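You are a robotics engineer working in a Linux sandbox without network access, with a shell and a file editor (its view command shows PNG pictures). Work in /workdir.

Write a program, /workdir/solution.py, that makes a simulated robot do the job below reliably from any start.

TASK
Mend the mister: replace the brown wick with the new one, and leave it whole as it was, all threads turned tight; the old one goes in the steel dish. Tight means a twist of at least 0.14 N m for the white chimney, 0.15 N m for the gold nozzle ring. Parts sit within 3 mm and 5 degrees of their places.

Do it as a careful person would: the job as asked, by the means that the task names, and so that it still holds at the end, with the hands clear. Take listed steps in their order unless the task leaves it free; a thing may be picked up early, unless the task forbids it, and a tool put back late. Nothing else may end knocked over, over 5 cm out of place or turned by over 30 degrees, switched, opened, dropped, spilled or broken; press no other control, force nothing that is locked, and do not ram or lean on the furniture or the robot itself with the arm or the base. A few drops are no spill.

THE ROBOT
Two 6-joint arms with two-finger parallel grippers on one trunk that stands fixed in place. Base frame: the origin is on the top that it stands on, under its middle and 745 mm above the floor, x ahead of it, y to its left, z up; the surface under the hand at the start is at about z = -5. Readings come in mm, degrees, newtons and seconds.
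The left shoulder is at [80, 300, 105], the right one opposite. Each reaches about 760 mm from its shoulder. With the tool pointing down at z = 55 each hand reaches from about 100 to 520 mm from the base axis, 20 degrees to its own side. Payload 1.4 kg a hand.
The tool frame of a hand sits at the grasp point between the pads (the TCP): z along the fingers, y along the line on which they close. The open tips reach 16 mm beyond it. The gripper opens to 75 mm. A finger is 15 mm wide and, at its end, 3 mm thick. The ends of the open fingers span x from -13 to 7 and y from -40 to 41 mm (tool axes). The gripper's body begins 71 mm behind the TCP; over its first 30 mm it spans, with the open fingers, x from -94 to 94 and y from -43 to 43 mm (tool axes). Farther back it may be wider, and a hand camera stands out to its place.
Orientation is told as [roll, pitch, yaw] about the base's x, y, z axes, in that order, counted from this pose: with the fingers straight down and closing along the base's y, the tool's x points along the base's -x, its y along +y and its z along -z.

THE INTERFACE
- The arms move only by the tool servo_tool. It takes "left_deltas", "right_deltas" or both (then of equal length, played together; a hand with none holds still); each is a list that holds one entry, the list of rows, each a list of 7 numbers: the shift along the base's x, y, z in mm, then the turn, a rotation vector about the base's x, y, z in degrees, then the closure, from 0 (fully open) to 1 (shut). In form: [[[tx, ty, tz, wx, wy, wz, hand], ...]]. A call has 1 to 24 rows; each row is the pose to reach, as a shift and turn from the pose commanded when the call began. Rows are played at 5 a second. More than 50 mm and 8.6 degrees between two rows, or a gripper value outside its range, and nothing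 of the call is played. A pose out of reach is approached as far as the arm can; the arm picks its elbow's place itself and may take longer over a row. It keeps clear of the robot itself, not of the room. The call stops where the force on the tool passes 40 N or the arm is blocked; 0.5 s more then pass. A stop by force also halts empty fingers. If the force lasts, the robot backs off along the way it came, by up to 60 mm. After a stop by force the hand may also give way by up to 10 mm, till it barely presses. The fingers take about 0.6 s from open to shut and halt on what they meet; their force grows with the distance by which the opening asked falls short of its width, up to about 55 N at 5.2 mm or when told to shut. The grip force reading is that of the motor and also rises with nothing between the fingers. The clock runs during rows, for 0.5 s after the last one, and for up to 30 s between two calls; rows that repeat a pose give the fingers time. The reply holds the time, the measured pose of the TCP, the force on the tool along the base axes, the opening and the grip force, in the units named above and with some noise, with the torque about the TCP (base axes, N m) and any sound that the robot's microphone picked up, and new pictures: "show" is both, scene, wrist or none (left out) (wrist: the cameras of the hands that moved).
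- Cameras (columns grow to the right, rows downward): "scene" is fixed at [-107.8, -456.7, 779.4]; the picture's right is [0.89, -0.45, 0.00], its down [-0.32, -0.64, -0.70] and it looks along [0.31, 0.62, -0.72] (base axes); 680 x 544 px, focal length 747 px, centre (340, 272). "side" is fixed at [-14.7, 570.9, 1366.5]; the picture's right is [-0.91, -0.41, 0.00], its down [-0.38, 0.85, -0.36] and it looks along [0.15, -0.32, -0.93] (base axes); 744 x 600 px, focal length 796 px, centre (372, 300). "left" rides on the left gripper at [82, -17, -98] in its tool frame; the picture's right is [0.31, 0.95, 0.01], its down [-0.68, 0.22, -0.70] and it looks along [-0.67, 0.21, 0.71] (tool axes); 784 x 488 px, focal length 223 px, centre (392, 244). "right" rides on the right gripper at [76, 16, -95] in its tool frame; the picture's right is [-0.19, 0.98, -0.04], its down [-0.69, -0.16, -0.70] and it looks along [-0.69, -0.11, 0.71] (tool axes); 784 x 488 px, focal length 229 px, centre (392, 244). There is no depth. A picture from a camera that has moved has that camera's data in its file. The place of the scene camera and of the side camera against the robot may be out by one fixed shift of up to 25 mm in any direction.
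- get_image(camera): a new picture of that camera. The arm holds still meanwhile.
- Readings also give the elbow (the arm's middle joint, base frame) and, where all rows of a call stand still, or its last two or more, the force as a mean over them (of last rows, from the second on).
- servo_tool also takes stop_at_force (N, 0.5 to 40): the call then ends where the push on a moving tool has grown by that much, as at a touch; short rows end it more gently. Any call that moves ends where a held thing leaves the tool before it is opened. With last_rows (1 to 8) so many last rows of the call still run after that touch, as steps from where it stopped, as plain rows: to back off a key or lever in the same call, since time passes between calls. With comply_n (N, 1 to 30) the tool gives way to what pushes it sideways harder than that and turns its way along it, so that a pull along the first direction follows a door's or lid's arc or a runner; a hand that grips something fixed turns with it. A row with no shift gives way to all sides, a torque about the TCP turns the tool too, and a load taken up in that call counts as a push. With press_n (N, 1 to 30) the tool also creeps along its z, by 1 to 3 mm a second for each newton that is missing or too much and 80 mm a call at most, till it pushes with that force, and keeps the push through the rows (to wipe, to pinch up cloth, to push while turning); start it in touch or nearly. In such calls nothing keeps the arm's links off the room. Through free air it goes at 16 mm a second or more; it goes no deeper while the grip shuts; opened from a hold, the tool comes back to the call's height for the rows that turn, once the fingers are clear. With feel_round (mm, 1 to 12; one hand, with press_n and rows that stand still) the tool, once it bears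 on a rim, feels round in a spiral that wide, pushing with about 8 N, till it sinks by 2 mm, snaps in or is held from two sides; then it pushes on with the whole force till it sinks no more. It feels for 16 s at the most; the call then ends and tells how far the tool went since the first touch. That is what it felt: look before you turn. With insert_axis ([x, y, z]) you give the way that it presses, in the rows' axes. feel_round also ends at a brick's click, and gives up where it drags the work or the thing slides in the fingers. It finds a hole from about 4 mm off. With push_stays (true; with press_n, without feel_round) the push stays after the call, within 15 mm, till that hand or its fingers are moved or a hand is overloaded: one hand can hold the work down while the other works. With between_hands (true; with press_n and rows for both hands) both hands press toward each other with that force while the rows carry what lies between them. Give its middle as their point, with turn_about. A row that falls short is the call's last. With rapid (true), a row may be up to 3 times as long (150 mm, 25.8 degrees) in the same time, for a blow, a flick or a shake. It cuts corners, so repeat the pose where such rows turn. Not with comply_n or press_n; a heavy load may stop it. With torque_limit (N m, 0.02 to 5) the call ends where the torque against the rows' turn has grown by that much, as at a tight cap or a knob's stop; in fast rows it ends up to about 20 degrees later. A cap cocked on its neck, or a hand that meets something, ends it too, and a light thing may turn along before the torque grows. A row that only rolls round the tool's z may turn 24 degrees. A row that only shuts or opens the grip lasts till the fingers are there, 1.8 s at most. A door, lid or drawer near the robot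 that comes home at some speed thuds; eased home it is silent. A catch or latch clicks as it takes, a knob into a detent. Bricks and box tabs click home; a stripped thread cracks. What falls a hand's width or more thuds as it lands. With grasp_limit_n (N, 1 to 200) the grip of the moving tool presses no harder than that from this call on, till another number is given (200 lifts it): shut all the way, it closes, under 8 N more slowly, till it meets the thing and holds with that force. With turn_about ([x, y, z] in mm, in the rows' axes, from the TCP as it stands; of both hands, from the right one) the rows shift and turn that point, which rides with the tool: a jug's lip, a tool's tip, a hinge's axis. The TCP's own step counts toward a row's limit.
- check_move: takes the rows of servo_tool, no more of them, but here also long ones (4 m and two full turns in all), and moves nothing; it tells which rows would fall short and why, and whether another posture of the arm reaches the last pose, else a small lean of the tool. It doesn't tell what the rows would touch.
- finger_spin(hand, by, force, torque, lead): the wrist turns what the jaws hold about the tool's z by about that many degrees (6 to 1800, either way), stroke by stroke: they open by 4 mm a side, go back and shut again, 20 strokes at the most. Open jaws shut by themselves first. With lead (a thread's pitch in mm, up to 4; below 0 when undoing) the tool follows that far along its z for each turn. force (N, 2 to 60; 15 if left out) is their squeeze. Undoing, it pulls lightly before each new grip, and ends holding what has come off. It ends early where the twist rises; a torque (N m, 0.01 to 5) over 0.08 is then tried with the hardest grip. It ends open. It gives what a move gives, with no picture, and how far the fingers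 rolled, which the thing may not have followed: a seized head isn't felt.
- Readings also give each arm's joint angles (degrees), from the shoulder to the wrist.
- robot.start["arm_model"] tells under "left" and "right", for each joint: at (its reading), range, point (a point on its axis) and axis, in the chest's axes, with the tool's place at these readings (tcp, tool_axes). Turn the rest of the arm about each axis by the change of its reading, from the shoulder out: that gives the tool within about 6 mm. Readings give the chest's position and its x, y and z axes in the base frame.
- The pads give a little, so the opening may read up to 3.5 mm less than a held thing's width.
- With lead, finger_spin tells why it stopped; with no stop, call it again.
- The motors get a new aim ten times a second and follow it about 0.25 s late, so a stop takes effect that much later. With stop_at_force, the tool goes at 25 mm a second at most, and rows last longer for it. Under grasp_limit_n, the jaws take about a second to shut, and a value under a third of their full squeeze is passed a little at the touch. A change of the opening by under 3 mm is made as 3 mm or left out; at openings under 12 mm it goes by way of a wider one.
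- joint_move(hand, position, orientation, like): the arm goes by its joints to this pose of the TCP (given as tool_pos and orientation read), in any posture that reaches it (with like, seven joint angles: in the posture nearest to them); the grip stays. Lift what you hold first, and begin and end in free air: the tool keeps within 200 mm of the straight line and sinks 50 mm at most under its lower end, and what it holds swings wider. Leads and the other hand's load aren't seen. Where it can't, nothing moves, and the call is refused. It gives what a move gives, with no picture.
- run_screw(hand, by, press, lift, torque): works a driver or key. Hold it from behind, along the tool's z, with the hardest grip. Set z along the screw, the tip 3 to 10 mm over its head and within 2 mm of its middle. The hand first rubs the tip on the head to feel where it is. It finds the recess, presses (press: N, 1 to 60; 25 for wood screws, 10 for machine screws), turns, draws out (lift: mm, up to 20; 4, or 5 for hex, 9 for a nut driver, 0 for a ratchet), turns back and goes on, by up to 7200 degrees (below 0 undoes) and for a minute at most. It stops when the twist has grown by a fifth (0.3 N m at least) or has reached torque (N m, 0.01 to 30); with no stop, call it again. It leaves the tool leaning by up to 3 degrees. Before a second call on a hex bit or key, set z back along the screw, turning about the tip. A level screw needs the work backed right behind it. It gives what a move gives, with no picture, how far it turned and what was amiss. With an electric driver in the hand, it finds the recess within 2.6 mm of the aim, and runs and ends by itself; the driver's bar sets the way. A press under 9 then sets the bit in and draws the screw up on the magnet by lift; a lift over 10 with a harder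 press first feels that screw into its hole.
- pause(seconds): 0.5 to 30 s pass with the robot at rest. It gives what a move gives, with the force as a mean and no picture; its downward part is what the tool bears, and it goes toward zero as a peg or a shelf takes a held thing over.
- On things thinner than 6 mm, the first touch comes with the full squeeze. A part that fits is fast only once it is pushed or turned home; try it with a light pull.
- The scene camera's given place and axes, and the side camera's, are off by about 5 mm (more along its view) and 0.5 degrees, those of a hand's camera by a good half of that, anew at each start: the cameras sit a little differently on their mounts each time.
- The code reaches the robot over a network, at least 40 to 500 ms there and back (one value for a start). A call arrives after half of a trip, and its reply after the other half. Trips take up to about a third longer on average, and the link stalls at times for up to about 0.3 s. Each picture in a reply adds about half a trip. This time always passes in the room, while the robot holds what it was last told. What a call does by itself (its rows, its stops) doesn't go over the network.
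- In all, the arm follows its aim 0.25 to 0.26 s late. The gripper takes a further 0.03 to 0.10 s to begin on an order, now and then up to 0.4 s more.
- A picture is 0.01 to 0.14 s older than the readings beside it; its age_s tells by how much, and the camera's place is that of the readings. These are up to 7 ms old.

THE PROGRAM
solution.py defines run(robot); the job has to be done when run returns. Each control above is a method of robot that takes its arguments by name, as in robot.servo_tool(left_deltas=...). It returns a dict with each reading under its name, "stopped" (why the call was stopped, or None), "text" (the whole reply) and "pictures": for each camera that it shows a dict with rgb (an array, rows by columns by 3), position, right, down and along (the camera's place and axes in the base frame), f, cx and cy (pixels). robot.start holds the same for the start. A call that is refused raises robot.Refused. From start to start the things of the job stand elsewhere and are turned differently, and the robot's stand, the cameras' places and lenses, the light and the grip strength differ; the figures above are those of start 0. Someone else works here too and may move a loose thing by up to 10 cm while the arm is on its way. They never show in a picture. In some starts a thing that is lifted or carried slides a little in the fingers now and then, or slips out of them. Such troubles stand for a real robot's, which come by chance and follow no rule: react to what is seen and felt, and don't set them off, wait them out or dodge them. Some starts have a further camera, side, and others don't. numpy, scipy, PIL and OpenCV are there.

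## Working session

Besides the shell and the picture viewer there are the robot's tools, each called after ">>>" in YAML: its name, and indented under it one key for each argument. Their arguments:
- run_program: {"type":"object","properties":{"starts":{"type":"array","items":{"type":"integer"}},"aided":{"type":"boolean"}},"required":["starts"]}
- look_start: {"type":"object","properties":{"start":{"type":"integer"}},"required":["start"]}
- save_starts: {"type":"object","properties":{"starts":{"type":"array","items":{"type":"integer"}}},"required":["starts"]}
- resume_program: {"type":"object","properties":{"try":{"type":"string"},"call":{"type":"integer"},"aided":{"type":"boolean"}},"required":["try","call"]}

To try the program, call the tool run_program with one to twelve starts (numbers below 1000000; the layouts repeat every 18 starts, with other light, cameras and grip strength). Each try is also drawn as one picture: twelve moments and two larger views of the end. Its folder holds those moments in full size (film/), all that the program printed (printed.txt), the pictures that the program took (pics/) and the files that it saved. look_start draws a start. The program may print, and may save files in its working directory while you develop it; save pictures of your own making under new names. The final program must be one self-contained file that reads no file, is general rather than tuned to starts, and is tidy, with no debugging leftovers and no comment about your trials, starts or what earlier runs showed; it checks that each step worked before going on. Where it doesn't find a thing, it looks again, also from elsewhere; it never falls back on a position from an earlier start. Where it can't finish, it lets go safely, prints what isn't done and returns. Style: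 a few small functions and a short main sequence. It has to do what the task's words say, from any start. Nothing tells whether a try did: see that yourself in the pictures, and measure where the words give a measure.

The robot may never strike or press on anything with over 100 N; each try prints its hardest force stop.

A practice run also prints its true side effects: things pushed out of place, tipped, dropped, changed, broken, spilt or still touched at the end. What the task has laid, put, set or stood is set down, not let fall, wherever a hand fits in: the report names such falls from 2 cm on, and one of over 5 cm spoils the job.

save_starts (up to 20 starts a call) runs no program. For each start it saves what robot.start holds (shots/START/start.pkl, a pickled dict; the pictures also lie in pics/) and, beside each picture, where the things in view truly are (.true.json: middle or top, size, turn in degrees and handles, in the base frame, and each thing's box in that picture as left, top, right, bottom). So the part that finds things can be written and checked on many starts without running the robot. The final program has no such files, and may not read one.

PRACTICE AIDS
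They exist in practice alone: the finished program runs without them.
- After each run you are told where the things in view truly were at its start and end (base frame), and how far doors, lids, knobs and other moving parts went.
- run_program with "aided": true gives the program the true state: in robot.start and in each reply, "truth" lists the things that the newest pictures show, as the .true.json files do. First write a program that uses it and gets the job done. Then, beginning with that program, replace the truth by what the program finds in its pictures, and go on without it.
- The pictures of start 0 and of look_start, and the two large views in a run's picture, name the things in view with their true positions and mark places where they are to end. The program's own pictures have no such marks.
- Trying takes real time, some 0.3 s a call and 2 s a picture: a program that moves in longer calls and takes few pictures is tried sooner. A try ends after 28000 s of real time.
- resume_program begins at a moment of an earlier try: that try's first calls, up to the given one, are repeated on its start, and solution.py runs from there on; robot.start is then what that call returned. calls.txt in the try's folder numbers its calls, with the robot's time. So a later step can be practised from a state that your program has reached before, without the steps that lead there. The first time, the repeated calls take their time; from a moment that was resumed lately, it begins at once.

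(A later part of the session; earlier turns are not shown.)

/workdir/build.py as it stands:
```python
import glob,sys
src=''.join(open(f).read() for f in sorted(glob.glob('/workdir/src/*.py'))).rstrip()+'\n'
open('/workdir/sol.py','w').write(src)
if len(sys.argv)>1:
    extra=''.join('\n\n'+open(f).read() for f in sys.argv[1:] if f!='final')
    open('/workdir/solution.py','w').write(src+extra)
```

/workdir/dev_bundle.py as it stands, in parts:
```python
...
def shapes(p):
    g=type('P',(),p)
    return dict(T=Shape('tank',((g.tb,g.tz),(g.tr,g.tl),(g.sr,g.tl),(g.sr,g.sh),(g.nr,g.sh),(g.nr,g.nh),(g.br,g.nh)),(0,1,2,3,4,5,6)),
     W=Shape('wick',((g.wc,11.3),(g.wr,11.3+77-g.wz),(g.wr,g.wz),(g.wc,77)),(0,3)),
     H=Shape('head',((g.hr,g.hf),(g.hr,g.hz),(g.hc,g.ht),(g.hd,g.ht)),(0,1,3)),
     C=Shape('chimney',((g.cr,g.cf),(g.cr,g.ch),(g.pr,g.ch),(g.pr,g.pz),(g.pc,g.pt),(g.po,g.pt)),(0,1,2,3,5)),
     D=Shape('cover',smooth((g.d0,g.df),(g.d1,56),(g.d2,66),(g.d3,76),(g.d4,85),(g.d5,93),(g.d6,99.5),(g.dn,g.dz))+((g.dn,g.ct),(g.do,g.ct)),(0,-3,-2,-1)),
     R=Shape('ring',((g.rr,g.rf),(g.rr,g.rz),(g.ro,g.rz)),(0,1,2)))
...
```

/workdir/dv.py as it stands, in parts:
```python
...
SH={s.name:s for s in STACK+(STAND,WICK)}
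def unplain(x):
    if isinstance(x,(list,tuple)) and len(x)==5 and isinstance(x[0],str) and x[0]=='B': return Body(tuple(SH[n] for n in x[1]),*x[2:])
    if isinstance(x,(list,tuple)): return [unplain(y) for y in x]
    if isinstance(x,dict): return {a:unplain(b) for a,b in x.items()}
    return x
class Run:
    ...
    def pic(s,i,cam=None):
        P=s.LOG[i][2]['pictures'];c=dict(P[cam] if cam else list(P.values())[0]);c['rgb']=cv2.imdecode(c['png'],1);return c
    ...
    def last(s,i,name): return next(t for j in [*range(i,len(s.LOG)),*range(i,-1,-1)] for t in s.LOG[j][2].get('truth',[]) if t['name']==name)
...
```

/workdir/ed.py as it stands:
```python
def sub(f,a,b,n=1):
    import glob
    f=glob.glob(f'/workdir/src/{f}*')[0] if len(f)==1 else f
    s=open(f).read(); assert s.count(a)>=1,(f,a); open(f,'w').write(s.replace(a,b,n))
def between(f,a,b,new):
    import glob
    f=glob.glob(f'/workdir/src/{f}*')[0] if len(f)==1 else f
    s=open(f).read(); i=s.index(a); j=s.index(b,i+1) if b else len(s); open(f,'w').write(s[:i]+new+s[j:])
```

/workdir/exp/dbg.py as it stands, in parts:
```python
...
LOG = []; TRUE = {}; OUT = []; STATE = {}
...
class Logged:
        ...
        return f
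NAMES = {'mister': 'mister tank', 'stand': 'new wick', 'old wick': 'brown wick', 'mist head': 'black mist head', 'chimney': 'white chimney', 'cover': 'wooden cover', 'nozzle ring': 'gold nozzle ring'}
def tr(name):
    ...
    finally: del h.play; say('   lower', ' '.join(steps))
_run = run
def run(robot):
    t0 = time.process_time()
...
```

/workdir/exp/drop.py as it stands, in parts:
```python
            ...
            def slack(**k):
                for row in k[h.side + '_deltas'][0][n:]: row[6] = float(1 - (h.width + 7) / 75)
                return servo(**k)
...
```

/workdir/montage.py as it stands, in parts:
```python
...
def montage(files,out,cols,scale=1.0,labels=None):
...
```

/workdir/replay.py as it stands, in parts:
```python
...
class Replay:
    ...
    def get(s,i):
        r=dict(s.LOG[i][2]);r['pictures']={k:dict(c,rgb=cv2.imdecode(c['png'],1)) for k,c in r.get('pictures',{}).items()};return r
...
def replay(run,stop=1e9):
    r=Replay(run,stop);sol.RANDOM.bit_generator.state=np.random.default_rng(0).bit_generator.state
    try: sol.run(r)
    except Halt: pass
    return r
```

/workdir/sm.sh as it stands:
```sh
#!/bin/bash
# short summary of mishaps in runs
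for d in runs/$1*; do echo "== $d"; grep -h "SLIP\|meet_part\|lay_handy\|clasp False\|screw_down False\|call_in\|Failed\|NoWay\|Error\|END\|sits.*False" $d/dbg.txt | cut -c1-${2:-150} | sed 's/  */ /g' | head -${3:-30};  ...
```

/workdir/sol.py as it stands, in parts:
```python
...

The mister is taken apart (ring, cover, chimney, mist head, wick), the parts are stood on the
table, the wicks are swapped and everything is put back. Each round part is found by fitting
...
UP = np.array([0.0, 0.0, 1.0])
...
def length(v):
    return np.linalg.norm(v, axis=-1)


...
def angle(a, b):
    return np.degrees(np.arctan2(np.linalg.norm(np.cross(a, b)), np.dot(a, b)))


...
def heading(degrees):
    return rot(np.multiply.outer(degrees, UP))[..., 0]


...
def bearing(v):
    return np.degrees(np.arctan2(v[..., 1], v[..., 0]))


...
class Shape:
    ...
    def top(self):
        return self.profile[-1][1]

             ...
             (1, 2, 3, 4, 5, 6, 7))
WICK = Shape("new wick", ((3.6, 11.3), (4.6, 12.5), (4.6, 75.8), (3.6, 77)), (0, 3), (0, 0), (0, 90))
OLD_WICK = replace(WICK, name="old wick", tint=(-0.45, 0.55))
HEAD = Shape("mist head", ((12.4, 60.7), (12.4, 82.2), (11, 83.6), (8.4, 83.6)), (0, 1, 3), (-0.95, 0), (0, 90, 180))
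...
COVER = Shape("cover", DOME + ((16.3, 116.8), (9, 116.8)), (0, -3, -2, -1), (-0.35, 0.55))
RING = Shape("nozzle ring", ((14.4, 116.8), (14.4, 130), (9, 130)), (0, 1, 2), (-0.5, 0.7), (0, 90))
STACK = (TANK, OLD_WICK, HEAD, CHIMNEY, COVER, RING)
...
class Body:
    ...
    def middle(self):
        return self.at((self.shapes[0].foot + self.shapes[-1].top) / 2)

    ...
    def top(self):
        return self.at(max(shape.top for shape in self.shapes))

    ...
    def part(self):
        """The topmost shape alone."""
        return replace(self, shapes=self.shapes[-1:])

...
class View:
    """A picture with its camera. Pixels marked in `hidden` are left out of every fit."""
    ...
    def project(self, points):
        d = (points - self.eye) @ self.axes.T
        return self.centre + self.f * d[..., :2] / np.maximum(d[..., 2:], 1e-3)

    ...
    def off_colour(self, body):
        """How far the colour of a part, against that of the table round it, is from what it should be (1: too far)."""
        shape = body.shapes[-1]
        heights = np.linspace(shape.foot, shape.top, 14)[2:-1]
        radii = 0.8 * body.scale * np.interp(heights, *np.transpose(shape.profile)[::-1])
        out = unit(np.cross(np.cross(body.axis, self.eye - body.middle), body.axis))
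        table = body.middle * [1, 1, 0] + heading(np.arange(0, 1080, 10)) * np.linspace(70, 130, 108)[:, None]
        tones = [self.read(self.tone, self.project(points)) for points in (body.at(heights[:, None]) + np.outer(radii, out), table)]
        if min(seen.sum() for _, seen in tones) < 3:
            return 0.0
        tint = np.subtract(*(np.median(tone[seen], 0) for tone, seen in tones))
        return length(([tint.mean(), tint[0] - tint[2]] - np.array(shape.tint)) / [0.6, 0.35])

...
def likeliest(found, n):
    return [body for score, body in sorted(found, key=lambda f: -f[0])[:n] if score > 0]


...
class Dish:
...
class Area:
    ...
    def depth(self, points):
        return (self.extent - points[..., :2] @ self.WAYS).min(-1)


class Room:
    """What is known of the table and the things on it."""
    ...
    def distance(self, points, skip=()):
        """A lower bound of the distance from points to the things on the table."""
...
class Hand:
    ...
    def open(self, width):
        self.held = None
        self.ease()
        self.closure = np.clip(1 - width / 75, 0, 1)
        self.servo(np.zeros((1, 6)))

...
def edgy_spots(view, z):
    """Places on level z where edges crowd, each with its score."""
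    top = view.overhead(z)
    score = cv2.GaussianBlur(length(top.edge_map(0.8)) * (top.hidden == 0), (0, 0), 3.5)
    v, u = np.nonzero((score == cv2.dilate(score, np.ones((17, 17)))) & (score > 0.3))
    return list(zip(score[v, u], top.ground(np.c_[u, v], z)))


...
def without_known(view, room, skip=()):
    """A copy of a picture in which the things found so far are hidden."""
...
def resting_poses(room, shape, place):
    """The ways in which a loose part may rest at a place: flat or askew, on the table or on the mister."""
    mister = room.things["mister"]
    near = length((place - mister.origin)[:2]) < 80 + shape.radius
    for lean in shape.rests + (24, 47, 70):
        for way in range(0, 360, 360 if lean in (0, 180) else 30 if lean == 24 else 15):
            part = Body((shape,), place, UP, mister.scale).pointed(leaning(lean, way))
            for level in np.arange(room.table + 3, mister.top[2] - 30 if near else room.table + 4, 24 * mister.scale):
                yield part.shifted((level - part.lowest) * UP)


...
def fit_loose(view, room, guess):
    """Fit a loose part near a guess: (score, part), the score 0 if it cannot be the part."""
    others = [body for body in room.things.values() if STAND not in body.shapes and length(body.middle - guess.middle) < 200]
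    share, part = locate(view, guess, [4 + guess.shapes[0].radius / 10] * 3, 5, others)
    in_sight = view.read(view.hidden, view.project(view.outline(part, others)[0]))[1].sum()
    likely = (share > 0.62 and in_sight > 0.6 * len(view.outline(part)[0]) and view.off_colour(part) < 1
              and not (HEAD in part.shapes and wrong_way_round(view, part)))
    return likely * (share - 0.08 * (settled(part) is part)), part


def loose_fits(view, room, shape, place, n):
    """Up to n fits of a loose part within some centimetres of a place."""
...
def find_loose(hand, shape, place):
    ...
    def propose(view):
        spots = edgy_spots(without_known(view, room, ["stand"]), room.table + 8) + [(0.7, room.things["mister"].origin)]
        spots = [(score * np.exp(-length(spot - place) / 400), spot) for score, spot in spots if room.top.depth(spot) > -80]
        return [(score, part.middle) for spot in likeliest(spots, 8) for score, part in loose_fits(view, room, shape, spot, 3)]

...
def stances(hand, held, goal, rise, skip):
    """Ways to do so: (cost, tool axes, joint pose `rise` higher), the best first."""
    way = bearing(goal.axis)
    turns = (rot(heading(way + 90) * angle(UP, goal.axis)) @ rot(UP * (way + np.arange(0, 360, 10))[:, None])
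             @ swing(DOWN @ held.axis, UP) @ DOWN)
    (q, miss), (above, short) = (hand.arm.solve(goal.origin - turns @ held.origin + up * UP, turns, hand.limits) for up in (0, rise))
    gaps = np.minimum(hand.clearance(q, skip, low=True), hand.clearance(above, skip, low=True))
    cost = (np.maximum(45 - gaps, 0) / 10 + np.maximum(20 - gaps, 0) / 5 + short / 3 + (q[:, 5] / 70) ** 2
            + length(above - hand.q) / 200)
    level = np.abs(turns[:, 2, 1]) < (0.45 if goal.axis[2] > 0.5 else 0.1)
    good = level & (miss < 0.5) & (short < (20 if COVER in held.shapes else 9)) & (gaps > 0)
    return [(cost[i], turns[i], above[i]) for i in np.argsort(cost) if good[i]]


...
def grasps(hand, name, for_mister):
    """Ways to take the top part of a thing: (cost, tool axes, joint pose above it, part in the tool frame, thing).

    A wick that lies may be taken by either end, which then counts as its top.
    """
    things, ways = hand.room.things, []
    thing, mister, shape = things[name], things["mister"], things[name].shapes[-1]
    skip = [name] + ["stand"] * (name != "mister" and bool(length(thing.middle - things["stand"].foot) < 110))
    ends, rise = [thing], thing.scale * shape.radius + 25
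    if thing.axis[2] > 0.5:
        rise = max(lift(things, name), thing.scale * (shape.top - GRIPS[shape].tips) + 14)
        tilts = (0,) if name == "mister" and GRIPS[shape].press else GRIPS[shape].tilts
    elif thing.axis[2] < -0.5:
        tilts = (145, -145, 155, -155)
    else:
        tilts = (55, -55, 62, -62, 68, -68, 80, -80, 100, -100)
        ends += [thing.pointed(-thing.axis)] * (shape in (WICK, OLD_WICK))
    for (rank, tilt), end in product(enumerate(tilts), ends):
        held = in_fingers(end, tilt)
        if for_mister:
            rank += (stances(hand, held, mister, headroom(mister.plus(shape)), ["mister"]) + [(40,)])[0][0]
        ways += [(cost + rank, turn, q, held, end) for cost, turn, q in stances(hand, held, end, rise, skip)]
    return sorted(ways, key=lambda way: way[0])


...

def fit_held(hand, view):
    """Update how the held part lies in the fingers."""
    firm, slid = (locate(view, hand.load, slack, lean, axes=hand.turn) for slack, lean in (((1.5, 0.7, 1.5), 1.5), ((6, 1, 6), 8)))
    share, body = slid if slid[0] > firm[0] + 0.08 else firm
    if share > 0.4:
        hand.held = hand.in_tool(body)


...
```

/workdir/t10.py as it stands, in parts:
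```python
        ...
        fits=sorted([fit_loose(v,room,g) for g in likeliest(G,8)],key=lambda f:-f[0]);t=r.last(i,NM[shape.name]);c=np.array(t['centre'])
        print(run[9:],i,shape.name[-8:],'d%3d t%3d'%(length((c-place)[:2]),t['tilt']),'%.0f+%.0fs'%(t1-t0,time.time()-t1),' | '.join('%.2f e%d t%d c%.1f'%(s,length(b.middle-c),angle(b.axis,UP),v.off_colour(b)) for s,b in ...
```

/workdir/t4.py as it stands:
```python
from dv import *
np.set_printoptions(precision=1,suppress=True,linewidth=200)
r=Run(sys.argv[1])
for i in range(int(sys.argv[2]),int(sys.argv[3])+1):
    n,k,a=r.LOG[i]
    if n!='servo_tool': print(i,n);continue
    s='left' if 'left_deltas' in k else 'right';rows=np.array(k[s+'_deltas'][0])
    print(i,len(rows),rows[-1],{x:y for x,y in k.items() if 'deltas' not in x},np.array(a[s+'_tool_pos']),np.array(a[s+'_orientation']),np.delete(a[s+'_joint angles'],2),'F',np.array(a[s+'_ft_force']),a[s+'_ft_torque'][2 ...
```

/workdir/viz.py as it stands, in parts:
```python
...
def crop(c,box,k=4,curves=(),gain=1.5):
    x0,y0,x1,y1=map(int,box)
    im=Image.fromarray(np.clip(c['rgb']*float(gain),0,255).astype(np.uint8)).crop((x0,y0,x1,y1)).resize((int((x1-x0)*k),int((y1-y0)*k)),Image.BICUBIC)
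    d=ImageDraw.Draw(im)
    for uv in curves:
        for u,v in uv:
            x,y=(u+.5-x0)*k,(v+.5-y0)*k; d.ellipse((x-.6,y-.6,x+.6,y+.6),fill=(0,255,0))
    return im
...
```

```bash
cd /workdir && mkdir -p data && cat > mkdata.py <<'E'
# views and room state of every search for a loose part, from a replay
from replay import *
import copy as cp
from dv import Run
NM={'old wick':'brown wick','mist head':'black mist head','chimney':'white chimney','cover':'wooden cover','nozzle ring':'gold nozzle ring','new wick':'new wick'}
def pb(b): return ('B',[s.name for s in b.shapes],b.origin,b.axis,b.scale)
fl,hr=sol.find_loose,sol.hide_robot
for run in sys.argv[1:]:
    R=Run(run);cur=[]
    def find_loose(h,shape,place):
        r=h.room;d=dict(run=run,shape=shape.name,place=place,things={k:pb(b) for k,b in r.things.items()},table=r.table,leaflet=r.leaflet,dish=vars(r.dish),top=r.top.extent,air=r.air.extent,views=[],side=h.side,offset=h.offset);cur.append(d);i=h.robot.i
        try: fl(h,shape,place)
        finally: cur.clear();d['truth']=R.last(i+2,NM[shape.name]);pickle.dump(d,open(f'data/{run}_{i}.pkl','wb'))
    def hide_robot(v,h,*a):
        hr(v,h,*a)
        if cur: cur[0]['views'].append((h.robot.i,{k:x for k,x in R.pic(h.robot.i).items() if k!='rgb'},v.eye,v.axes,cv2.imencode('.png',v.hidden)[1]))
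        return v
    sol.find_loose,sol.hide_robot=find_loose,hide_robot
    replay(run)
E
(python3 mkdata.py 020_start0 020_start12 020_start5 & python3 mkdata.py 020_start2 020_start13; wait); ls data
cat > ds.py <<'E'
from dv import *
import glob
np.set_printoptions(precision=1,suppress=True,linewidth=200)
def load(f):
    d=pickle.load(open(glob.glob(f'/workdir/data/{f}*')[0] if '/' not in f else f,'rb'));r=Room();r.table=r.floor=d['table'];r.leaflet=d['leaflet'];r.dish=Dish(**d['dish']);r.top.extent=d['top'];r.air.extent=d['air'];r.things={k:unplain(b) for k,b in d['things'].items()}
    V=[]
    for i,c,eye,axes,hid in d['views']:
        c=dict(c,rgb=cv2.imdecode(c['png'],1));v=View(c);v.eye,v.axes,v.hidden,v.i,v.c=eye,axes,cv2.imdecode(hid,0),i,c;V.append(v)
    return r,SH[d['shape']],d['place'],V,d['truth'],d
def pose(b): return '%s t%.0f w%.0f' % (b.middle.round(), angle(b.axis, UP), bearing(b.axis))
if __name__=='__main__':
    ims=[]
    for f in sys.argv[1:]:
        r,s,p,V,t,d=load(f);print(f,t,[v.i for v in V])
        for v in (V+V)[:4]:
            uv=np.clip(v.project(np.array(t['centre'],float)),0,[784,488]);c=dict(v.c,rgb=np.uint8(v.rgb*(1-0.3*without_known(v,r,['stand']).hidden[...,None]*np.array([0,1,1]))));ims.append(crop(c,(*(uv-80),*(uv+80)),1.7,[],1.4))
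    montage(ims,'m1.png',4,1)
E
python3 ds.py 020_start12 020_start0_3 020_start13_29 020_start5 020_start2_35 | cut -c1-220
```

```text
halt at 225 same False
halt at 231 same False
halt at 124 same False
halt at 203 same False
halt at 108 same FalseTraceback (most recent call last):
  File "/workdir/ds.py", line 14, in <module>
    r,s,p,V,t,d=load(f);print(f,t,[v.i for v in V])
                ~~~~^^^
  File "/workdir/ds.py", line 5, in load
    d=pickle.load(open(glob.glob(f'/workdir/data/{f}*')[0] if '/' not in f else f,'rb'));r=Room();r.table=r.floor=d['table'];r.leaflet=d['leaflet'];r.dish=Dish(**d['dish']);r.top.extent=d['top'];r.air.extent=d['air'];r.things={k:unplain(b) for k,b in d['things'].items()}
                       ~~~~~~~~~~~~~~~~~~~~~~~~~~~~~~~~^^^
IndexError: list index out of range
```

View /workdir/m1.png

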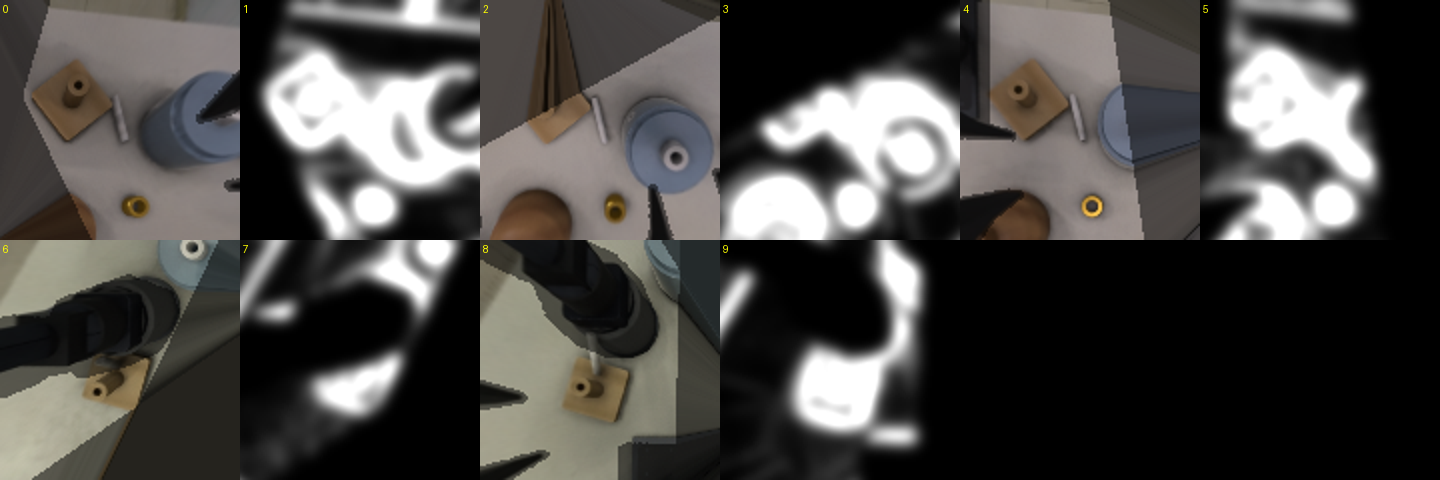

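```bash
cd /workdir && python3 - <<'E'
from ed import *
sub('exp/dbg.py',"_run = run\n",'''_fl, _hr, SEARCHES = find_loose, hide_robot, []
def find_loose(h, shape, place):
    r = h.room; STATE['search'] = d = dict(i=len(LOG) - 1, shape=shape.name, place=place, things={k: ('B', [s.name for s in b.shapes], b.origin, b.axis, b.scale) for k, b in r.things.items()}, table=r.table, leaflet=r.leaflet, dish=vars(r.dish), top=r.top.extent, air=r.air.extent, views=[], side=h.side, offset=h.offset)
    try: _fl(h, shape, place)
    finally: del STATE['search']; d['truth'] = TRUE.get(NAMES.get(shape.name, shape.name)); pickle.dump(d, open('search_%03d.pkl' % d['i'], 'wb'))
def hide_robot(v, h, *a):
    _hr(v, h, *a)
    if 'search' in STATE:
        c = dict(LOG[-1][2]['pictures'][h.side]); c['png'] = cv2.imencode('.png', np.asarray(c.pop('rgb'), np.uint8))[1]
        STATE['search']['views'].append((len(LOG) - 1, c, v.eye, v.axes, cv2.imencode('.png', v.hidden)[1]))
    return v
_run = run
''')
E
python3 build.py exp/dbg.py exp/drop.py; cat > mkdata.py <<'E'
from replay import *
import os,solution
os.chdir('runs/'+sys.argv[1])
try: solution._run(solution.Logged(Replay(sys.argv[1],1e9)))
except Halt: pass
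E
sed -i "s#f'/workdir/data/{f}\*'#'/workdir/runs/%s/search_%s*'%tuple(f.split(':'))#" ds.py
(for s in 0 12 5; do python3 mkdata.py 020_start$s; done & for s in 2 13; do python3 mkdata.py 020_start$s; done; wait); ls runs/020*/search*; rm m1.png
python3 ds.py 020_start12: 020_start0:3 020_start13:29 020_start5: 020_start2:35 | cut -c1-220
```

```text
The mister is not mended: the fingers did not get hold of the new wick.
The mister is not mended: the mist head was not found.
The mister is not mended: the new wick does not sit.
The mister is not mended: the chimney was not found.
The mister is not mended: the nozzle ring could not be taken off.
runs/020_start0/search_126.pkl
runs/020_start0/search_262.pkl
runs/020_start0/search_322.pkl
runs/020_start12/search_209.pkl
runs/020_start13/search_237.pkl
runs/020_start13/search_295.pkl
runs/020_start2/search_227.pkl
runs/020_start2/search_356.pkl
runs/020_start5/search_110.pkl
020_start12: {'name': 'white chimney', 'centre': [321.0, 62.0, 33.0], 'size': [39.0, 39.0, 80.0], 'yaw': 47.0, 'tilt': 137, 'foot_top_z': [-15.0, 81.0], 'i': 227} [211, 213, 216, 218, 220, 222, 225, 227]
020_start0:3 {'name': 'new wick', 'centre': [174.0, -16.0, 28.0], 'size': [9.0, 9.0, 66.0], 'yaw': 110.0, 'tilt': 0, 'foot_top_z': [-5.0, 61.0], 'i': 332} [324, 326, 328, 330, 332]
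020_start13:29 {'name': 'new wick', 'centre': [170.0, 12.0, 30.0], 'size': [10.0, 10.0, 69.0], 'yaw': -26.0, 'tilt': 0, 'foot_top_z': [-4.0, 65.0], 'i': 315} [297, 299, 301, 303, 305, 307, 309, 311, 313, 315]
020_start5: {'name': 'gold nozzle ring', 'centre': [381.0, 176.0, 15.0], 'size': [31.0, 30.0, 14.0], 'yaw': -162.0, 'tilt': 90, 'foot_top_z': [-6.0, 36.0], 'i': 116} [112, 114, 116]
020_start2:35 {'name': 'black mist head', 'centre': [374.0, 143.0, 59.0], 'size': [26.0, 26.0, 24.0], 'yaw': -128.0, 'tilt': 0, 'foot_top_z': [47.0, 71.0], 'i': 389} [358, 360, 362, 364, 366, 368, 370, 372, 375, 377, 379
```

View /workdir/m1.png

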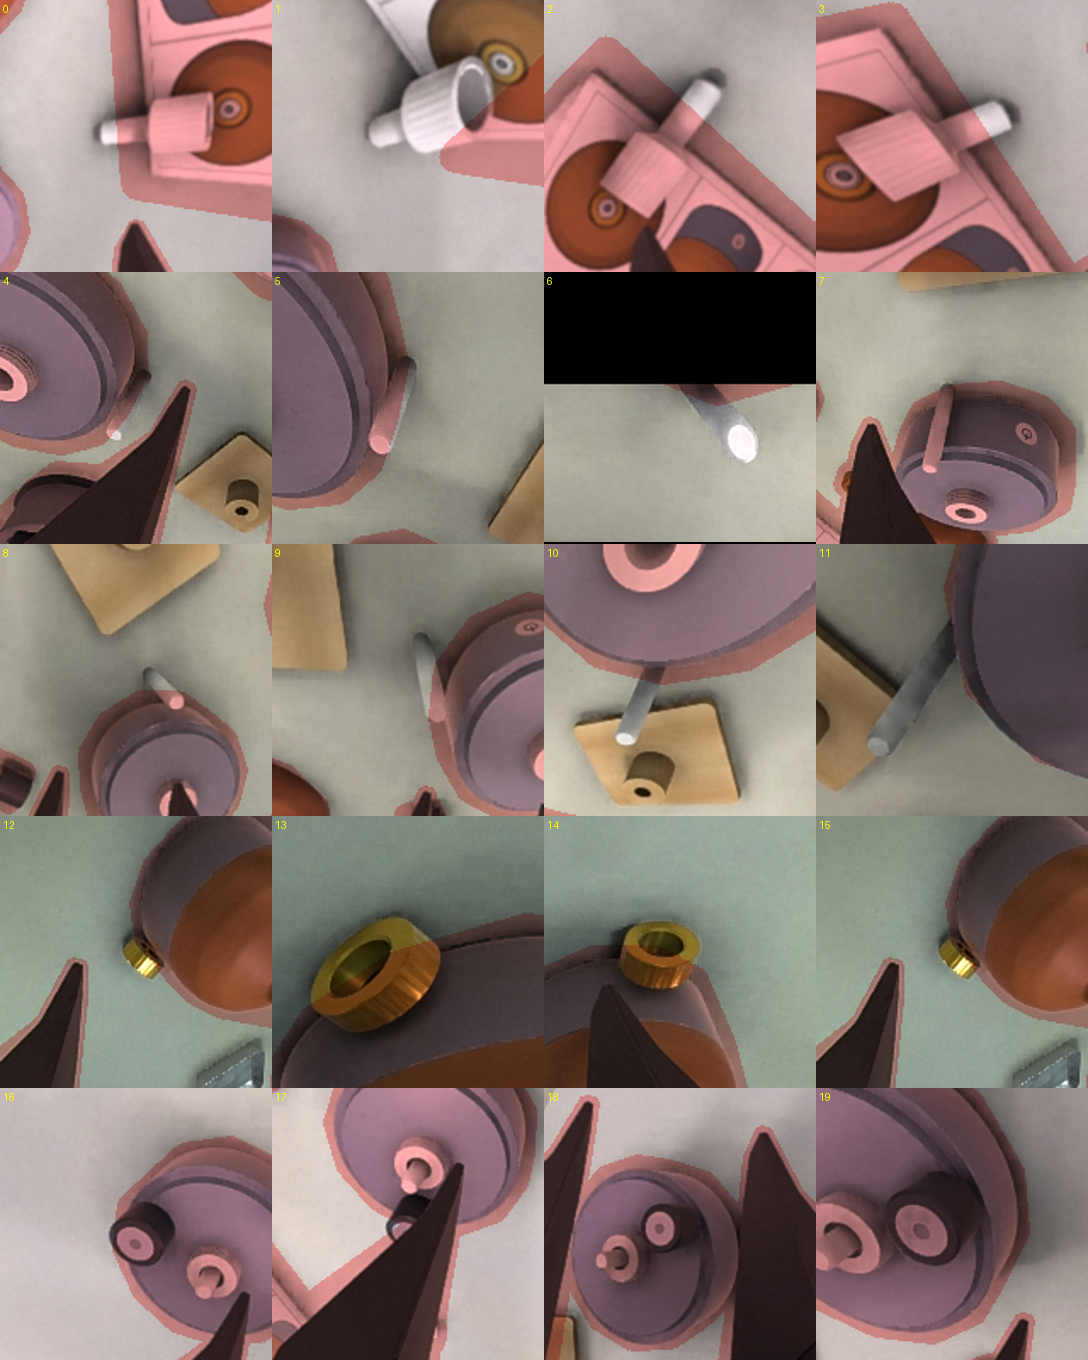

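```bash
cd /workdir && cat > t9.py <<'E'
from dv import *
import glob,re
np.set_printoptions(precision=1,suppress=True,linewidth=200)
for d in sorted(glob.glob('runs/01[689]*')+glob.glob('runs/02*')):
    SH['wick']=WICK
    try: r=Run(d)
    except Exception as e: print(d,repr(e));continue
    out=[]
    for l in open(d+'/dbg.txt'):
        if 'fit_held' in l:
            i=int(l.split()[0]);F=[f for f in r.FITS if f[0]==i][:2];f=F[1] if F[1][7][0]>F[0][7][0]+0.08 else F[0]
            dz=(f[7][1].middle-f[4].middle)
            if dz[2]<-2.5 or angle(f[7][1].axis,f[4].axis)>4 or f[7][0]<0.6: out.append('%d %s %.2f %s a%.0f'%(i,f[4].shapes[0].name,f[7][0],dz,angle(f[7][1].axis,f[4].axis)))
    print(d[5:],' | '.join(out))
E
python3 t9.py; python3 t4.py 018_start12 124 127 | cut -c1-260;python3 t4.py 018_start12 139 140 | cut -c1-260; grep -l "left the tool" runs/*/calls.txt runs/*/printed.txt | head -20
```

```text
016_start0 
016_start11 301 new wick 0.58 [-0.2  0.7  0.5] a0
016_start17 
016_start3 
016_start4 
016_start8 
018_start12 
018_start14 308 old wick 0.52 [-6.   1.7  5.8] a2
018_start2 107 nozzle ring 1.00 [-0.5  0.9  0.8] a4 | 308 old wick 0.53 [ 4.4  0.5 -2.8] a2
018_start5 
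018_start6 
018_start8 
019_start19 480 cover 0.89 [ 1.6  0.5 -2.7] a1
019_start20 266 old wick 0.84 [ 4.   0.3 -3.5] a4
019_start23 109 nozzle ring 0.76 [0.1 0.6 0.2] a5 | 266 old wick 0.90 [ 0.2  4.7 -2.2] a8
019_start25 
019_start26 
019_start27 
019_start28 
019_start29 117 cover 0.87 [-5.5  2.2  0.6] a11
020_start0 291 old wick 0.30 [ 0.  -0.1 -0.2] a2
020_start12 
020_start13 
020_start2 109 nozzle ring 1.00 [-0.7  1.1  0.6] a4
020_start5 
124 2 [-0.8  0.7 -0.4  0.   0.  -0.1  0.2] {} [152.1  88.1 120.5] [  1.2 -22.6 -70. ] [ 67.  -20.7 122.8  55.2  90.   -2.7] F [ 1.  -1.2  1.3] -0.02 58.8 
125 2 [0. 0. 0. 0. 0. 0. 1.] {'grasp_limit_n': 200} [152.6  88.4 120.4] [  1.4 -22.7 -69.9] [ 67.1 -20.8 122.9  55.1  90.3  -2.7] F [ 0.2 -1.8  3. ] -0.03 33.7 
126 24 [ -0.7   1.7 117.7   0.7   0.3   0.    1. ] {} [151.3  94.5 139.6] [  1.3 -20.6 -69.8] [ 66.8 -19.8 117.5  61.7  90.3  -2.7] F [-0.2 -0.4 -1.6] 0.02 16.0 stopped in row 5 (left hand): the held thing left the tool; 
127 1 [0.  0.  0.  0.  0.  0.  0.5] {} [151.7  94.8 139.4] [  1.2 -20.5 -69.5] [ 66.6 -19.7 117.5  61.7  90.2  -2.7] F [ 0.1 -0.6  0.1] 0.03 40.1 
139 2 [0. 0. 0. 0. 0. 0. 1.] {'grasp_limit_n': 200} [147.8 103.4 120.4] [  0.8 -22.4 -70.6] [ 66.1 -24.1 124.8  56.9  89.1  -4.2] F [ 0.  -0.3  2.6] -0.03 33.7 
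140 24 [ -1.3   2.8 117.2   1.    0.4   0.    1. ] {} [148.  101.7 188.4] [  1.  -22.6 -70.7] [ 66.3 -21.2 107.5  71.1  89.3  -4. ] F [-0.7  1.1 -2.1] -0.01 0.0 stopped in row 14 (left hand): the held thing left the tool;
runs/007_start0/printed.txt
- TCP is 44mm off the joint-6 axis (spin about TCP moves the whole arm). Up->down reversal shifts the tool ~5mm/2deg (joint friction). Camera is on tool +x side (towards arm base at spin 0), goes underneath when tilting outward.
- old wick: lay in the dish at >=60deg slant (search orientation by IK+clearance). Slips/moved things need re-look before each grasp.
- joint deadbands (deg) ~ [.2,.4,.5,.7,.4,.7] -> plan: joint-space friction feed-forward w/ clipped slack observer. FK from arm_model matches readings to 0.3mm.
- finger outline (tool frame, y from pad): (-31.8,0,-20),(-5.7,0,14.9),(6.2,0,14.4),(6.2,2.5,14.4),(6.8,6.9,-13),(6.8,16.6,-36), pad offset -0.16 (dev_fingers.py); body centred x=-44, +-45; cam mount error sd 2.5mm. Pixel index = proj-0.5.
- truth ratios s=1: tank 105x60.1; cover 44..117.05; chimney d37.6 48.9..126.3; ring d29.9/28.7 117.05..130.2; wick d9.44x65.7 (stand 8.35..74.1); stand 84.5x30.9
--
```

```bash
cd /workdir && cat > slack.py <<'E'
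import pickle,glob,sys,numpy as np
for d in sorted(sum([glob.glob(f'runs/{a}*') for a in sys.argv[1:]],[])):
    try: LOG=pickle.load(open(d+'/log.pkl','rb'))[0]
    except Exception: continue
    out=[];prev=None;n=0
    for i,(nm,k,r) in enumerate(LOG):
        if nm!='servo_tool': continue
        s='left' if 'left_deltas' in k else 'right';c=k[s+'_deltas'][0][-1][6];f,w=r[s+'_finger_force'],r[s+'_width']
        if c==1:
            n+=1
            if prev and (f<0.7*prev[0] or abs(w-prev[1])>1.6): out.append('%d t%.0f F%.0f>%.0f w%.1f>%.1f'%(i,r['clock'],prev[0],f,prev[1],w))
            prev=f,w
        else: prev=None
    print(d[5:],n,' | '.join(out))
E
python3 slack.py 01 02; grep -h -i "left the tool" runs/007_start0/printed.txt | cut -c1-200; grep -c . runs/01[45]*/dbg.txt; grep -h -i "slip\|left the" runs/01[2-7]*/dbg.txt | cut -c1-160
```

```text
lift t 401.2 p [170.1  47.5  91.1] o [ -0.3 -31.  -66. ] F [-0.2 -0.3 -0.7] T [-0.03 -0.03 -0.01] w 13.9 0.1 stopped in row 5 (left hand): the held thing left the tool; the commanded pose is now the m
runs/014_start0/dbg.txt:63
runs/015_start0/dbg.txt:163
runs/015_start1/dbg.txt:191
runs/015_start4/dbg.txt:96
 435   849       ! stopped in row 11 (left hand): the held thing left the tool; the commanded pose is now the measured one | 
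    raise Slipped()
<run_path>.Slipped
 130   302       ! stopped in row 5 (left hand): the held thing left the tool; the commanded pose is now the measured one | 
 130   302 find_dropped SLIP cover at [184.6  54.2  97.2]
 245   559       ! stopped in row 1 (right hand): the held thing left the tool; the commanded pose is now the measured one | Traceback (most recent call last):
  File "/workdir/slack.py", line 6, in <module>
    for i,(nm,k,r) in enumerate(LOG):
          ^^^^^^^^
ValueError: too many values to unpack (expected 3)
```

```bash
cd /workdir && python3 slack.py 014 015 016 017 018 019 02; tail -12 runs/017_start0/printed.txt | cut -c1-220
```

```text
014_start0 36 
015_start0 157 435 t849 F56>40 w31.7>0.0
015_start4 72 
016_start0 32 130 t302 F55>54 w32.9>15.4
016_start11 179 
016_start17 275 
016_start3 271 
016_start4 241 
016_start8 88 
018_start12 42 126 t282 F55>55 w33.7>16.0 | 140 t303 F55>42 w33.7>0.0
018_start14 93 
018_start2 101 
018_start5 36 
018_start6 96 
018_start8 77 
019_start19 283 
019_start20 286 
019_start23 302 
019_start25 291 
019_start26 114 
019_start27 260 
019_start28 285 252 t490 F31>16 w9.1>9.4
019_start29 326 
020_start0 109 
020_start12 77 
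020_start13 103 
020_start2 135 
020_start5 32 
[178.1, 50.2, 142.6] 32.6 55.4 [-1.4, 1.5, -2.6] [([179.0, 45.0, 25.0], 0), ([180.0, 45.0, 94.0], 0)] 
[177.9, 48.7, 148.3] 32.6 55.3 [-2.1, 0.5, -1.9] [([179.0, 45.0, 25.0], 0), ([181.0, 44.0, 101.0], 0)] 
[178.6, 48.8, 151.1] 32.6 54.6 [-1.4, 1.8, -2.7] [([179.0, 45.0, 25.0], 0), ([181.0, 44.0, 103.0], 0)] 
[178.3, 48.4, 156.3] 32.6 55.0 [-0.5, 0.7, -2.1] [([179.0, 45.0, 25.0], 0), ([181.0, 43.0, 108.0], 0)] 
[178.2, 47.9, 162.2] 32.6 54.8 [-0.7, 1.8, -2.5] [([179.0, 45.0, 25.0], 0), ([181.0, 43.0, 114.0], 0)] 
[178.1, 48.5, 167.4] 32.6 54.3 [-0.3, 1.7, -1.2] [([179.0, 45.0, 25.0], 0), ([181.0, 43.0, 120.0], 0)] 
[177.8, 48.5, 172.4] 32.6 54.7 [0.0, 1.2, -2.6] [([179.0, 45.0, 25.0], 0), ([181.0, 43.0, 124.0], 0)] 
[178.7, 47.8, 177.4] 32.6 54.9 [-0.8, 1.8, -2.5] [([179.0, 45.0, 25.0], 0), ([182.0, 42.0, 129.0], 0)] 
[178.4, 46.4, 182.4] 32.6 54.9 [-1.0, 1.7, -3.1] [([179.0, 45.0, 25.0], 0), ([181.0, 41.0, 134.0], 0)] 
[177.8, 46.6, 187.0] 32.6 54.9 [-0.6, 1.6, -2.6] [([179.0, 45.0, 25.0], 0), ([181.0, 41.0, 139.0], 0)] 
[178.7, 46.1, 191.9] 32.6 54.8 [-0.4, 2.0, -2.9] [([179.0, 45.0, 25.0], 0), ([181.0, 40.0, 144.0], 0)] 
[178.0, 46.2, 196.9] 32.6 54.9 [-0.2, 1.8, -2.4] [([179.0, 45.0, 25.0], 0), ([181.0, 41.0, 149.0], 0)] 
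```

```bash
cd /workdir && head -12 runs/017_start0/printed.txt | cut -c1-220; tail -25 runs/017_start0/solution.py | cut -c1-200; python3 t4.py 015_start0 433 435 | cut -c1-250
```

```text
[177.4, 50.0, 123.6] 33.4 1.2 [-0.9, 0.0, -2.1] [([179.0, 45.0, 25.0], 0), ([180.0, 45.0, 80.0], 0)] 
[177.1, 49.9, 128.7] 32.6 55.1 [-0.1, 0.4, -2.6] [([179.0, 45.0, 25.0], 0), ([180.0, 45.0, 81.0], 0)] 
[177.3, 49.6, 133.1] 32.6 55.0 [-1.2, 1.5, -2.4] [([179.0, 45.0, 25.0], 0), ([180.0, 45.0, 85.0], 0)] 
[177.8, 50.0, 137.1] 32.6 54.6 [-0.8, 0.6, -2.9] [([179.0, 45.0, 25.0], 0), ([180.0, 45.0, 89.0], 0)] 
[178.1, 50.2, 142.6] 32.6 55.4 [-1.4, 1.5, -2.6] [([179.0, 45.0, 25.0], 0), ([180.0, 45.0, 94.0], 0)] 
[177.9, 48.7, 148.3] 32.6 55.3 [-2.1, 0.5, -1.9] [([179.0, 45.0, 25.0], 0), ([181.0, 44.0, 101.0], 0)] 
[178.6, 48.8, 151.1] 32.6 54.6 [-1.4, 1.8, -2.7] [([179.0, 45.0, 25.0], 0), ([181.0, 44.0, 103.0], 0)] 
[178.3, 48.4, 156.3] 32.6 55.0 [-0.5, 0.7, -2.1] [([179.0, 45.0, 25.0], 0), ([181.0, 43.0, 108.0], 0)] 
[178.2, 47.9, 162.2] 32.6 54.8 [-0.7, 1.8, -2.5] [([179.0, 45.0, 25.0], 0), ([181.0, 43.0, 114.0], 0)] 
[178.1, 48.5, 167.4] 32.6 54.3 [-0.3, 1.7, -1.2] [([179.0, 45.0, 25.0], 0), ([181.0, 43.0, 120.0], 0)] 
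[177.8, 48.5, 172.4] 32.6 54.7 [0.0, 1.2, -2.6] [([179.0, 45.0, 25.0], 0), ([181.0, 43.0, 124.0], 0)] 
[178.7, 47.8, 177.4] 32.6 54.9 [-0.8, 1.8, -2.5] [([179.0, 45.0, 25.0], 0), ([182.0, 42.0, 129.0], 0)] 

import numpy as np
rows=np.array([[-0.23, 0.47, 7.11, -0.02, -0.01, 0.0, 1.0], [-0.24, 0.49, 11.87, -0.0, -0.0, 0.0, 1.0], [-0.21, 0.42, 15.9, 0.16, 0.08, 0.0, 1.0], [-0.19, 0.38, 20.38, 0.24, 0.12, 0.0, 1.0], [-0.19, 0
def run(robot):
    last=np.zeros(7)
    for row in rows[:16]:
        d=row-last;d[6]=1;last=row
        a=robot.servo_tool(left_deltas=[[d.tolist()]])
        print(a['left_tool_pos'],a['left_width'],a['left_finger_force'],a['left_ft_force'],[(t['centre'],t.get('tilt')) for t in a['truth'] if t['name'] in ('wooden cover','mister tank')],(a['stopped'Traceback (most recent call last):
  File "/workdir/t4.py", line 3, in <module>
    r=Run(sys.argv[1])
  File "/workdir/dv.py", line 14, in __init__
    s.dir=run if '/' in run else glob.glob(f'/workdir/runs/{run}*')[0];s.LOG,F=pickle.load(open(s.dir+'/log.pkl','rb'));s.FITS=unplain(F)
                                                                                                                               ~~~~~~~^^^
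  File "/workdir/dv.py", line 8, in unplain
    if isinstance(x,(list,tuple)): return [unplain(y) for y in x]
                                           ~~~~~~~^^^
  File "/workdir/dv.py", line 8, in unplain
    if isinstance(x,(list,tuple)): return [unplain(y) for y in x]
                                           ~~~~~~~^^^
  File "/workdir/dv.py", line 7, in unplain
    if isinstance(x,(list,tuple)) and len(x)==5 and isinstance(x[0],str) and x[0]=='B': return Body(tuple(SH[n] for n in x[1]),*x[2:])
                                                                                                    ~~~~~^^^^^^^^^^^^^^^^^^^^^
  File "/workdir/dv.py", line 7, in <genexpr>
    if isinstance(x,(list,tuple)) and len(x)==5 and isinstance(x[0],str) and x[0]=='B': return Body(tuple(SH[n] for n in x[1]),*x[2:])
                                                                                                          ~~^^^
KeyError: 'wick'
```

```bash
cd /workdir && grep -B7 -A4 -i "left the tool" runs/007_start0/printed.txt | cut -c1-170
```

```text
resumed t 390.6 p [171.   46.7 100.4] o [  0.2 -30.5 -66.7] F [0.6 0.3 0.4] T [-0.04  0.02 -0.01] w 52.3 0.1 None
settled t 396.4 p [169.9  49.6  71.6] o [  0.1 -30.3 -66.5] F [-1.7  0.7 -0.7] T [ 0.02  0.04 -0.03] w 37.4 0.1 None
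   TRUTH [('mister tank', [171.0, 48.0, 25.0], 33.0, 0), ('new wick', [131.0, -126.0, 36.0], 101.0, 0), ('black mist head', [243.0, 100.0, 6.0], 53.0, 0), ('wooden cover'
shut t 398.8 p [167.5  48.6  71.7] o [ -0.5 -30.4 -66.2] F [ 0.4 -1.8  2. ] T [ 0.04  0.01 -0.05] w 27.4 11.3 None
   TRUTH [('mister tank', [171.0, 48.0, 25.0], 33.0, 0), ('new wick', [131.0, -126.0, 36.0], 101.0, 0), ('black mist head', [243.0, 100.0, 6.0], 53.0, 0), ('wooden cover'
lift t 401.2 p [170.1  47.5  91.1] o [ -0.3 -31.  -66. ] F [-0.2 -0.3 -0.7] T [-0.03 -0.03 -0.01] w 13.9 0.1 stopped in row 5 (left hand): the held thing left the tool; t
   TRUTH [('mister tank', [171.0, 51.0, 25.0], 37.0, 0), ('new wick', [131.0, -126.0, 36.0], 101.0, 0), ('black mist head', [243.0, 100.0, 6.0], 53.0, 0), ('wooden cover'
lift t 403.8 p [171.3  44.3 151.5] o [ -0.3 -31.8 -66.3] F [-1.3  1.1 -1.2] T [ 0.   -0.03  0.  ] w 0.0 11.9 None
   TRUTH [('mister tank', [171.0, 51.0, 25.0], 37.0, 0), ('new wick', [131.0, -126.0, 36.0], 101.0, 0), ('black mist head', [243.0, 100.0, 6.0], 53.0, 0), ('wooden cover'
   TRUTH [('mister tank', [171.0, 51.0, 25.0], 37.0, 0), ('new wick', [131.0, -126.0, 36.0], 101.0, 0), ('black mist head', [243.0, 100.0, 6.0], 53.0, 0), ('wooden cover'
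```

```bash
cd /workdir
python3 - <<'E'
from ed import *
sub('f',"mister.top[2] - 30 if near","min(mister.top[2], 90) if near")
sub('c',"/ [0.6, 0.35])","/ [0.6, 0.22 + 0.25 * shape.tint[1]])")
sub('f','''        spots = edgy_spots(without_known(view, room, ["stand"]), room.table + 8) + [(0.7, room.things["mister"].origin)]
''','''        spots = edgy_spots(without_known(view, room, ["stand"]), room.table + 8)
        spots += [(0.6, room.things["mister"].origin + 55 * heading(way)) for way in (45, 135, 225, 315)]
''')
sub('f',"likeliest(spots, 8)","likeliest(spots, 9)")
sub('f',"""              and not (HEAD in""","""              and room.distance(part.middle, room.things) > -8 and not (HEAD in""")
sub('g',"& (gaps > 0)\n","& (gaps > -5)\n")
sub('g',"(shape in (WICK, OLD_WICK))\n","(shape in (WICK, OLD_WICK, RING))\n")
sub('g',"A wick that lies may","A wick or ring that lies may")
E
python3 build.py; cat > t12.py <<'E'
# proposals in the logged views of each search
from ds import *
import time
for f in sys.argv[2:]:
    room,shape,place,V,t,d=load(f);c=np.array(t['centre']);place=np.r_[place[:2],room.table];print(f,shape.name,c,t['tilt'])
    for view in V[:int(sys.argv[1])]:
        t0=time.time()
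        spots = edgy_spots(without_known(view, room, ["stand"]), room.table + 8)
        spots += [(0.6, room.things["mister"].origin + 55 * heading(way)) for way in (45, 135, 225, 315)]
        spots = [(score * np.exp(-length(spot - place) / 400), spot) for score, spot in spots if room.top.depth(spot) > -80]
        F=sorted([f for spot in likeliest(spots, 9) for f in loose_fits(view, room, shape, spot, 3)],key=lambda f:-f[0])
        print('  ',view.i,'%.0fs'%(time.time()-t0),' | '.join('%.2f e%d t%d'%(s,length(b.middle-c),angle(b.axis,UP)) for s,b in F[:5]),flush=True)
E
(python3 t12.py 5 020_start0:3 020_start13:29 > o0.txt & python3 t12.py 3 020_start2:35 020_start0:1 020_start13:23 020_start0:26 > o1.txt; wait); cat o0.txt o1.txt
```

```text
020_start0:3 new wick [174. -16.  28.] 0
   324 8s 0.68 e70 t90 | 0.64 e71 t90 | 0.59 e284 t72 | 0.56 e298 t70 | 0.55 e53 t46
   326 9s 0.92 e13 t0 | 0.65 e79 t44 | 0.57 e62 t68 | 0.57 e57 t48 | 0.55 e70 t40
   328 13s 0.84 e12 t3 | 0.81 e243 t92 | 0.77 e70 t89 | 0.74 e71 t91 | 0.73 e71 t95
   330 9s 0.77 e39 t23 | 0.76 e40 t23 | 0.68 e38 t47 | 0.67 e29 t88 | 0.65 e29 t91
   332 12s 0.97 e12 t0 | 0.96 e12 t0 | 0.96 e12 t0 | 0.71 e40 t1 | 0.61 e74 t45
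020_start13:29 new wick [170.  12.  30.] 0
   297 7s 0.71 e40 t70 | 0.68 e37 t90 | 0.67 e42 t91 | 0.67 e42 t90 | 0.61 e57 t45
   299 9s 0.65 e108 t69 | 0.65 e113 t69 | 0.61 e106 t51 | 0.60 e107 t62 | 0.60 e107 t55
   301 11s 0.68 e56 t95 | 0.65 e51 t86 | 0.64 e51 t91 | 0.59 e90 t24 | 0.59 e90 t24
   303 13s 
   305 12s 0.62 e82 t20
020_start2:35 mist head [374. 143.  59.] 0
   358 11s 0.96 e6 t0 | 0.84 e20 t5
   360 9s 
   362 9s 0.87 e6 t1 | 0.86 e6 t2 | 0.75 e26 t1 | 0.57 e26 t46 | 0.54 e11 t24
020_start0:1 cover [277. 196.  32.] 0
   128 47s 0.90 e8 t1
   130 57s 0.86 e7 t0 | 0.85 e7 t0 | 0.65 e212 t24
   132 65s 0.75 e8 t1 | 0.71 e8 t0 | 0.66 e12 t0
020_start13:23 mist head [293.  58.   9.] 88
   239 10s 0.74 e19 t88 | 0.65 e20 t175 | 0.55 e92 t47
   241 13s 0.88 e17 t88 | 0.80 e24 t87 | 0.80 e24 t87 | 0.65 e23 t69 | 0.61 e23 t69
   243 16s 0.83 e14 t87 | 0.79 e15 t88 | 0.57 e16 t172
020_start0:26 old wick [348. 309.   0.] 90
   264 6s 0.85 e28 t69 | 0.80 e27 t68 | 0.78 e16 t91 | 0.77 e17 t88 | 0.76 e17 t88
   266 10s 0.76 e12 t92 | 0.74 e12 t88 | 0.67 e21 t71 | 0.58 e328 t70 | 0.58 e328 t70
   268 5s 0.93 e10 t90 | 0.90 e10 t89 | 0.66 e43 t1
```

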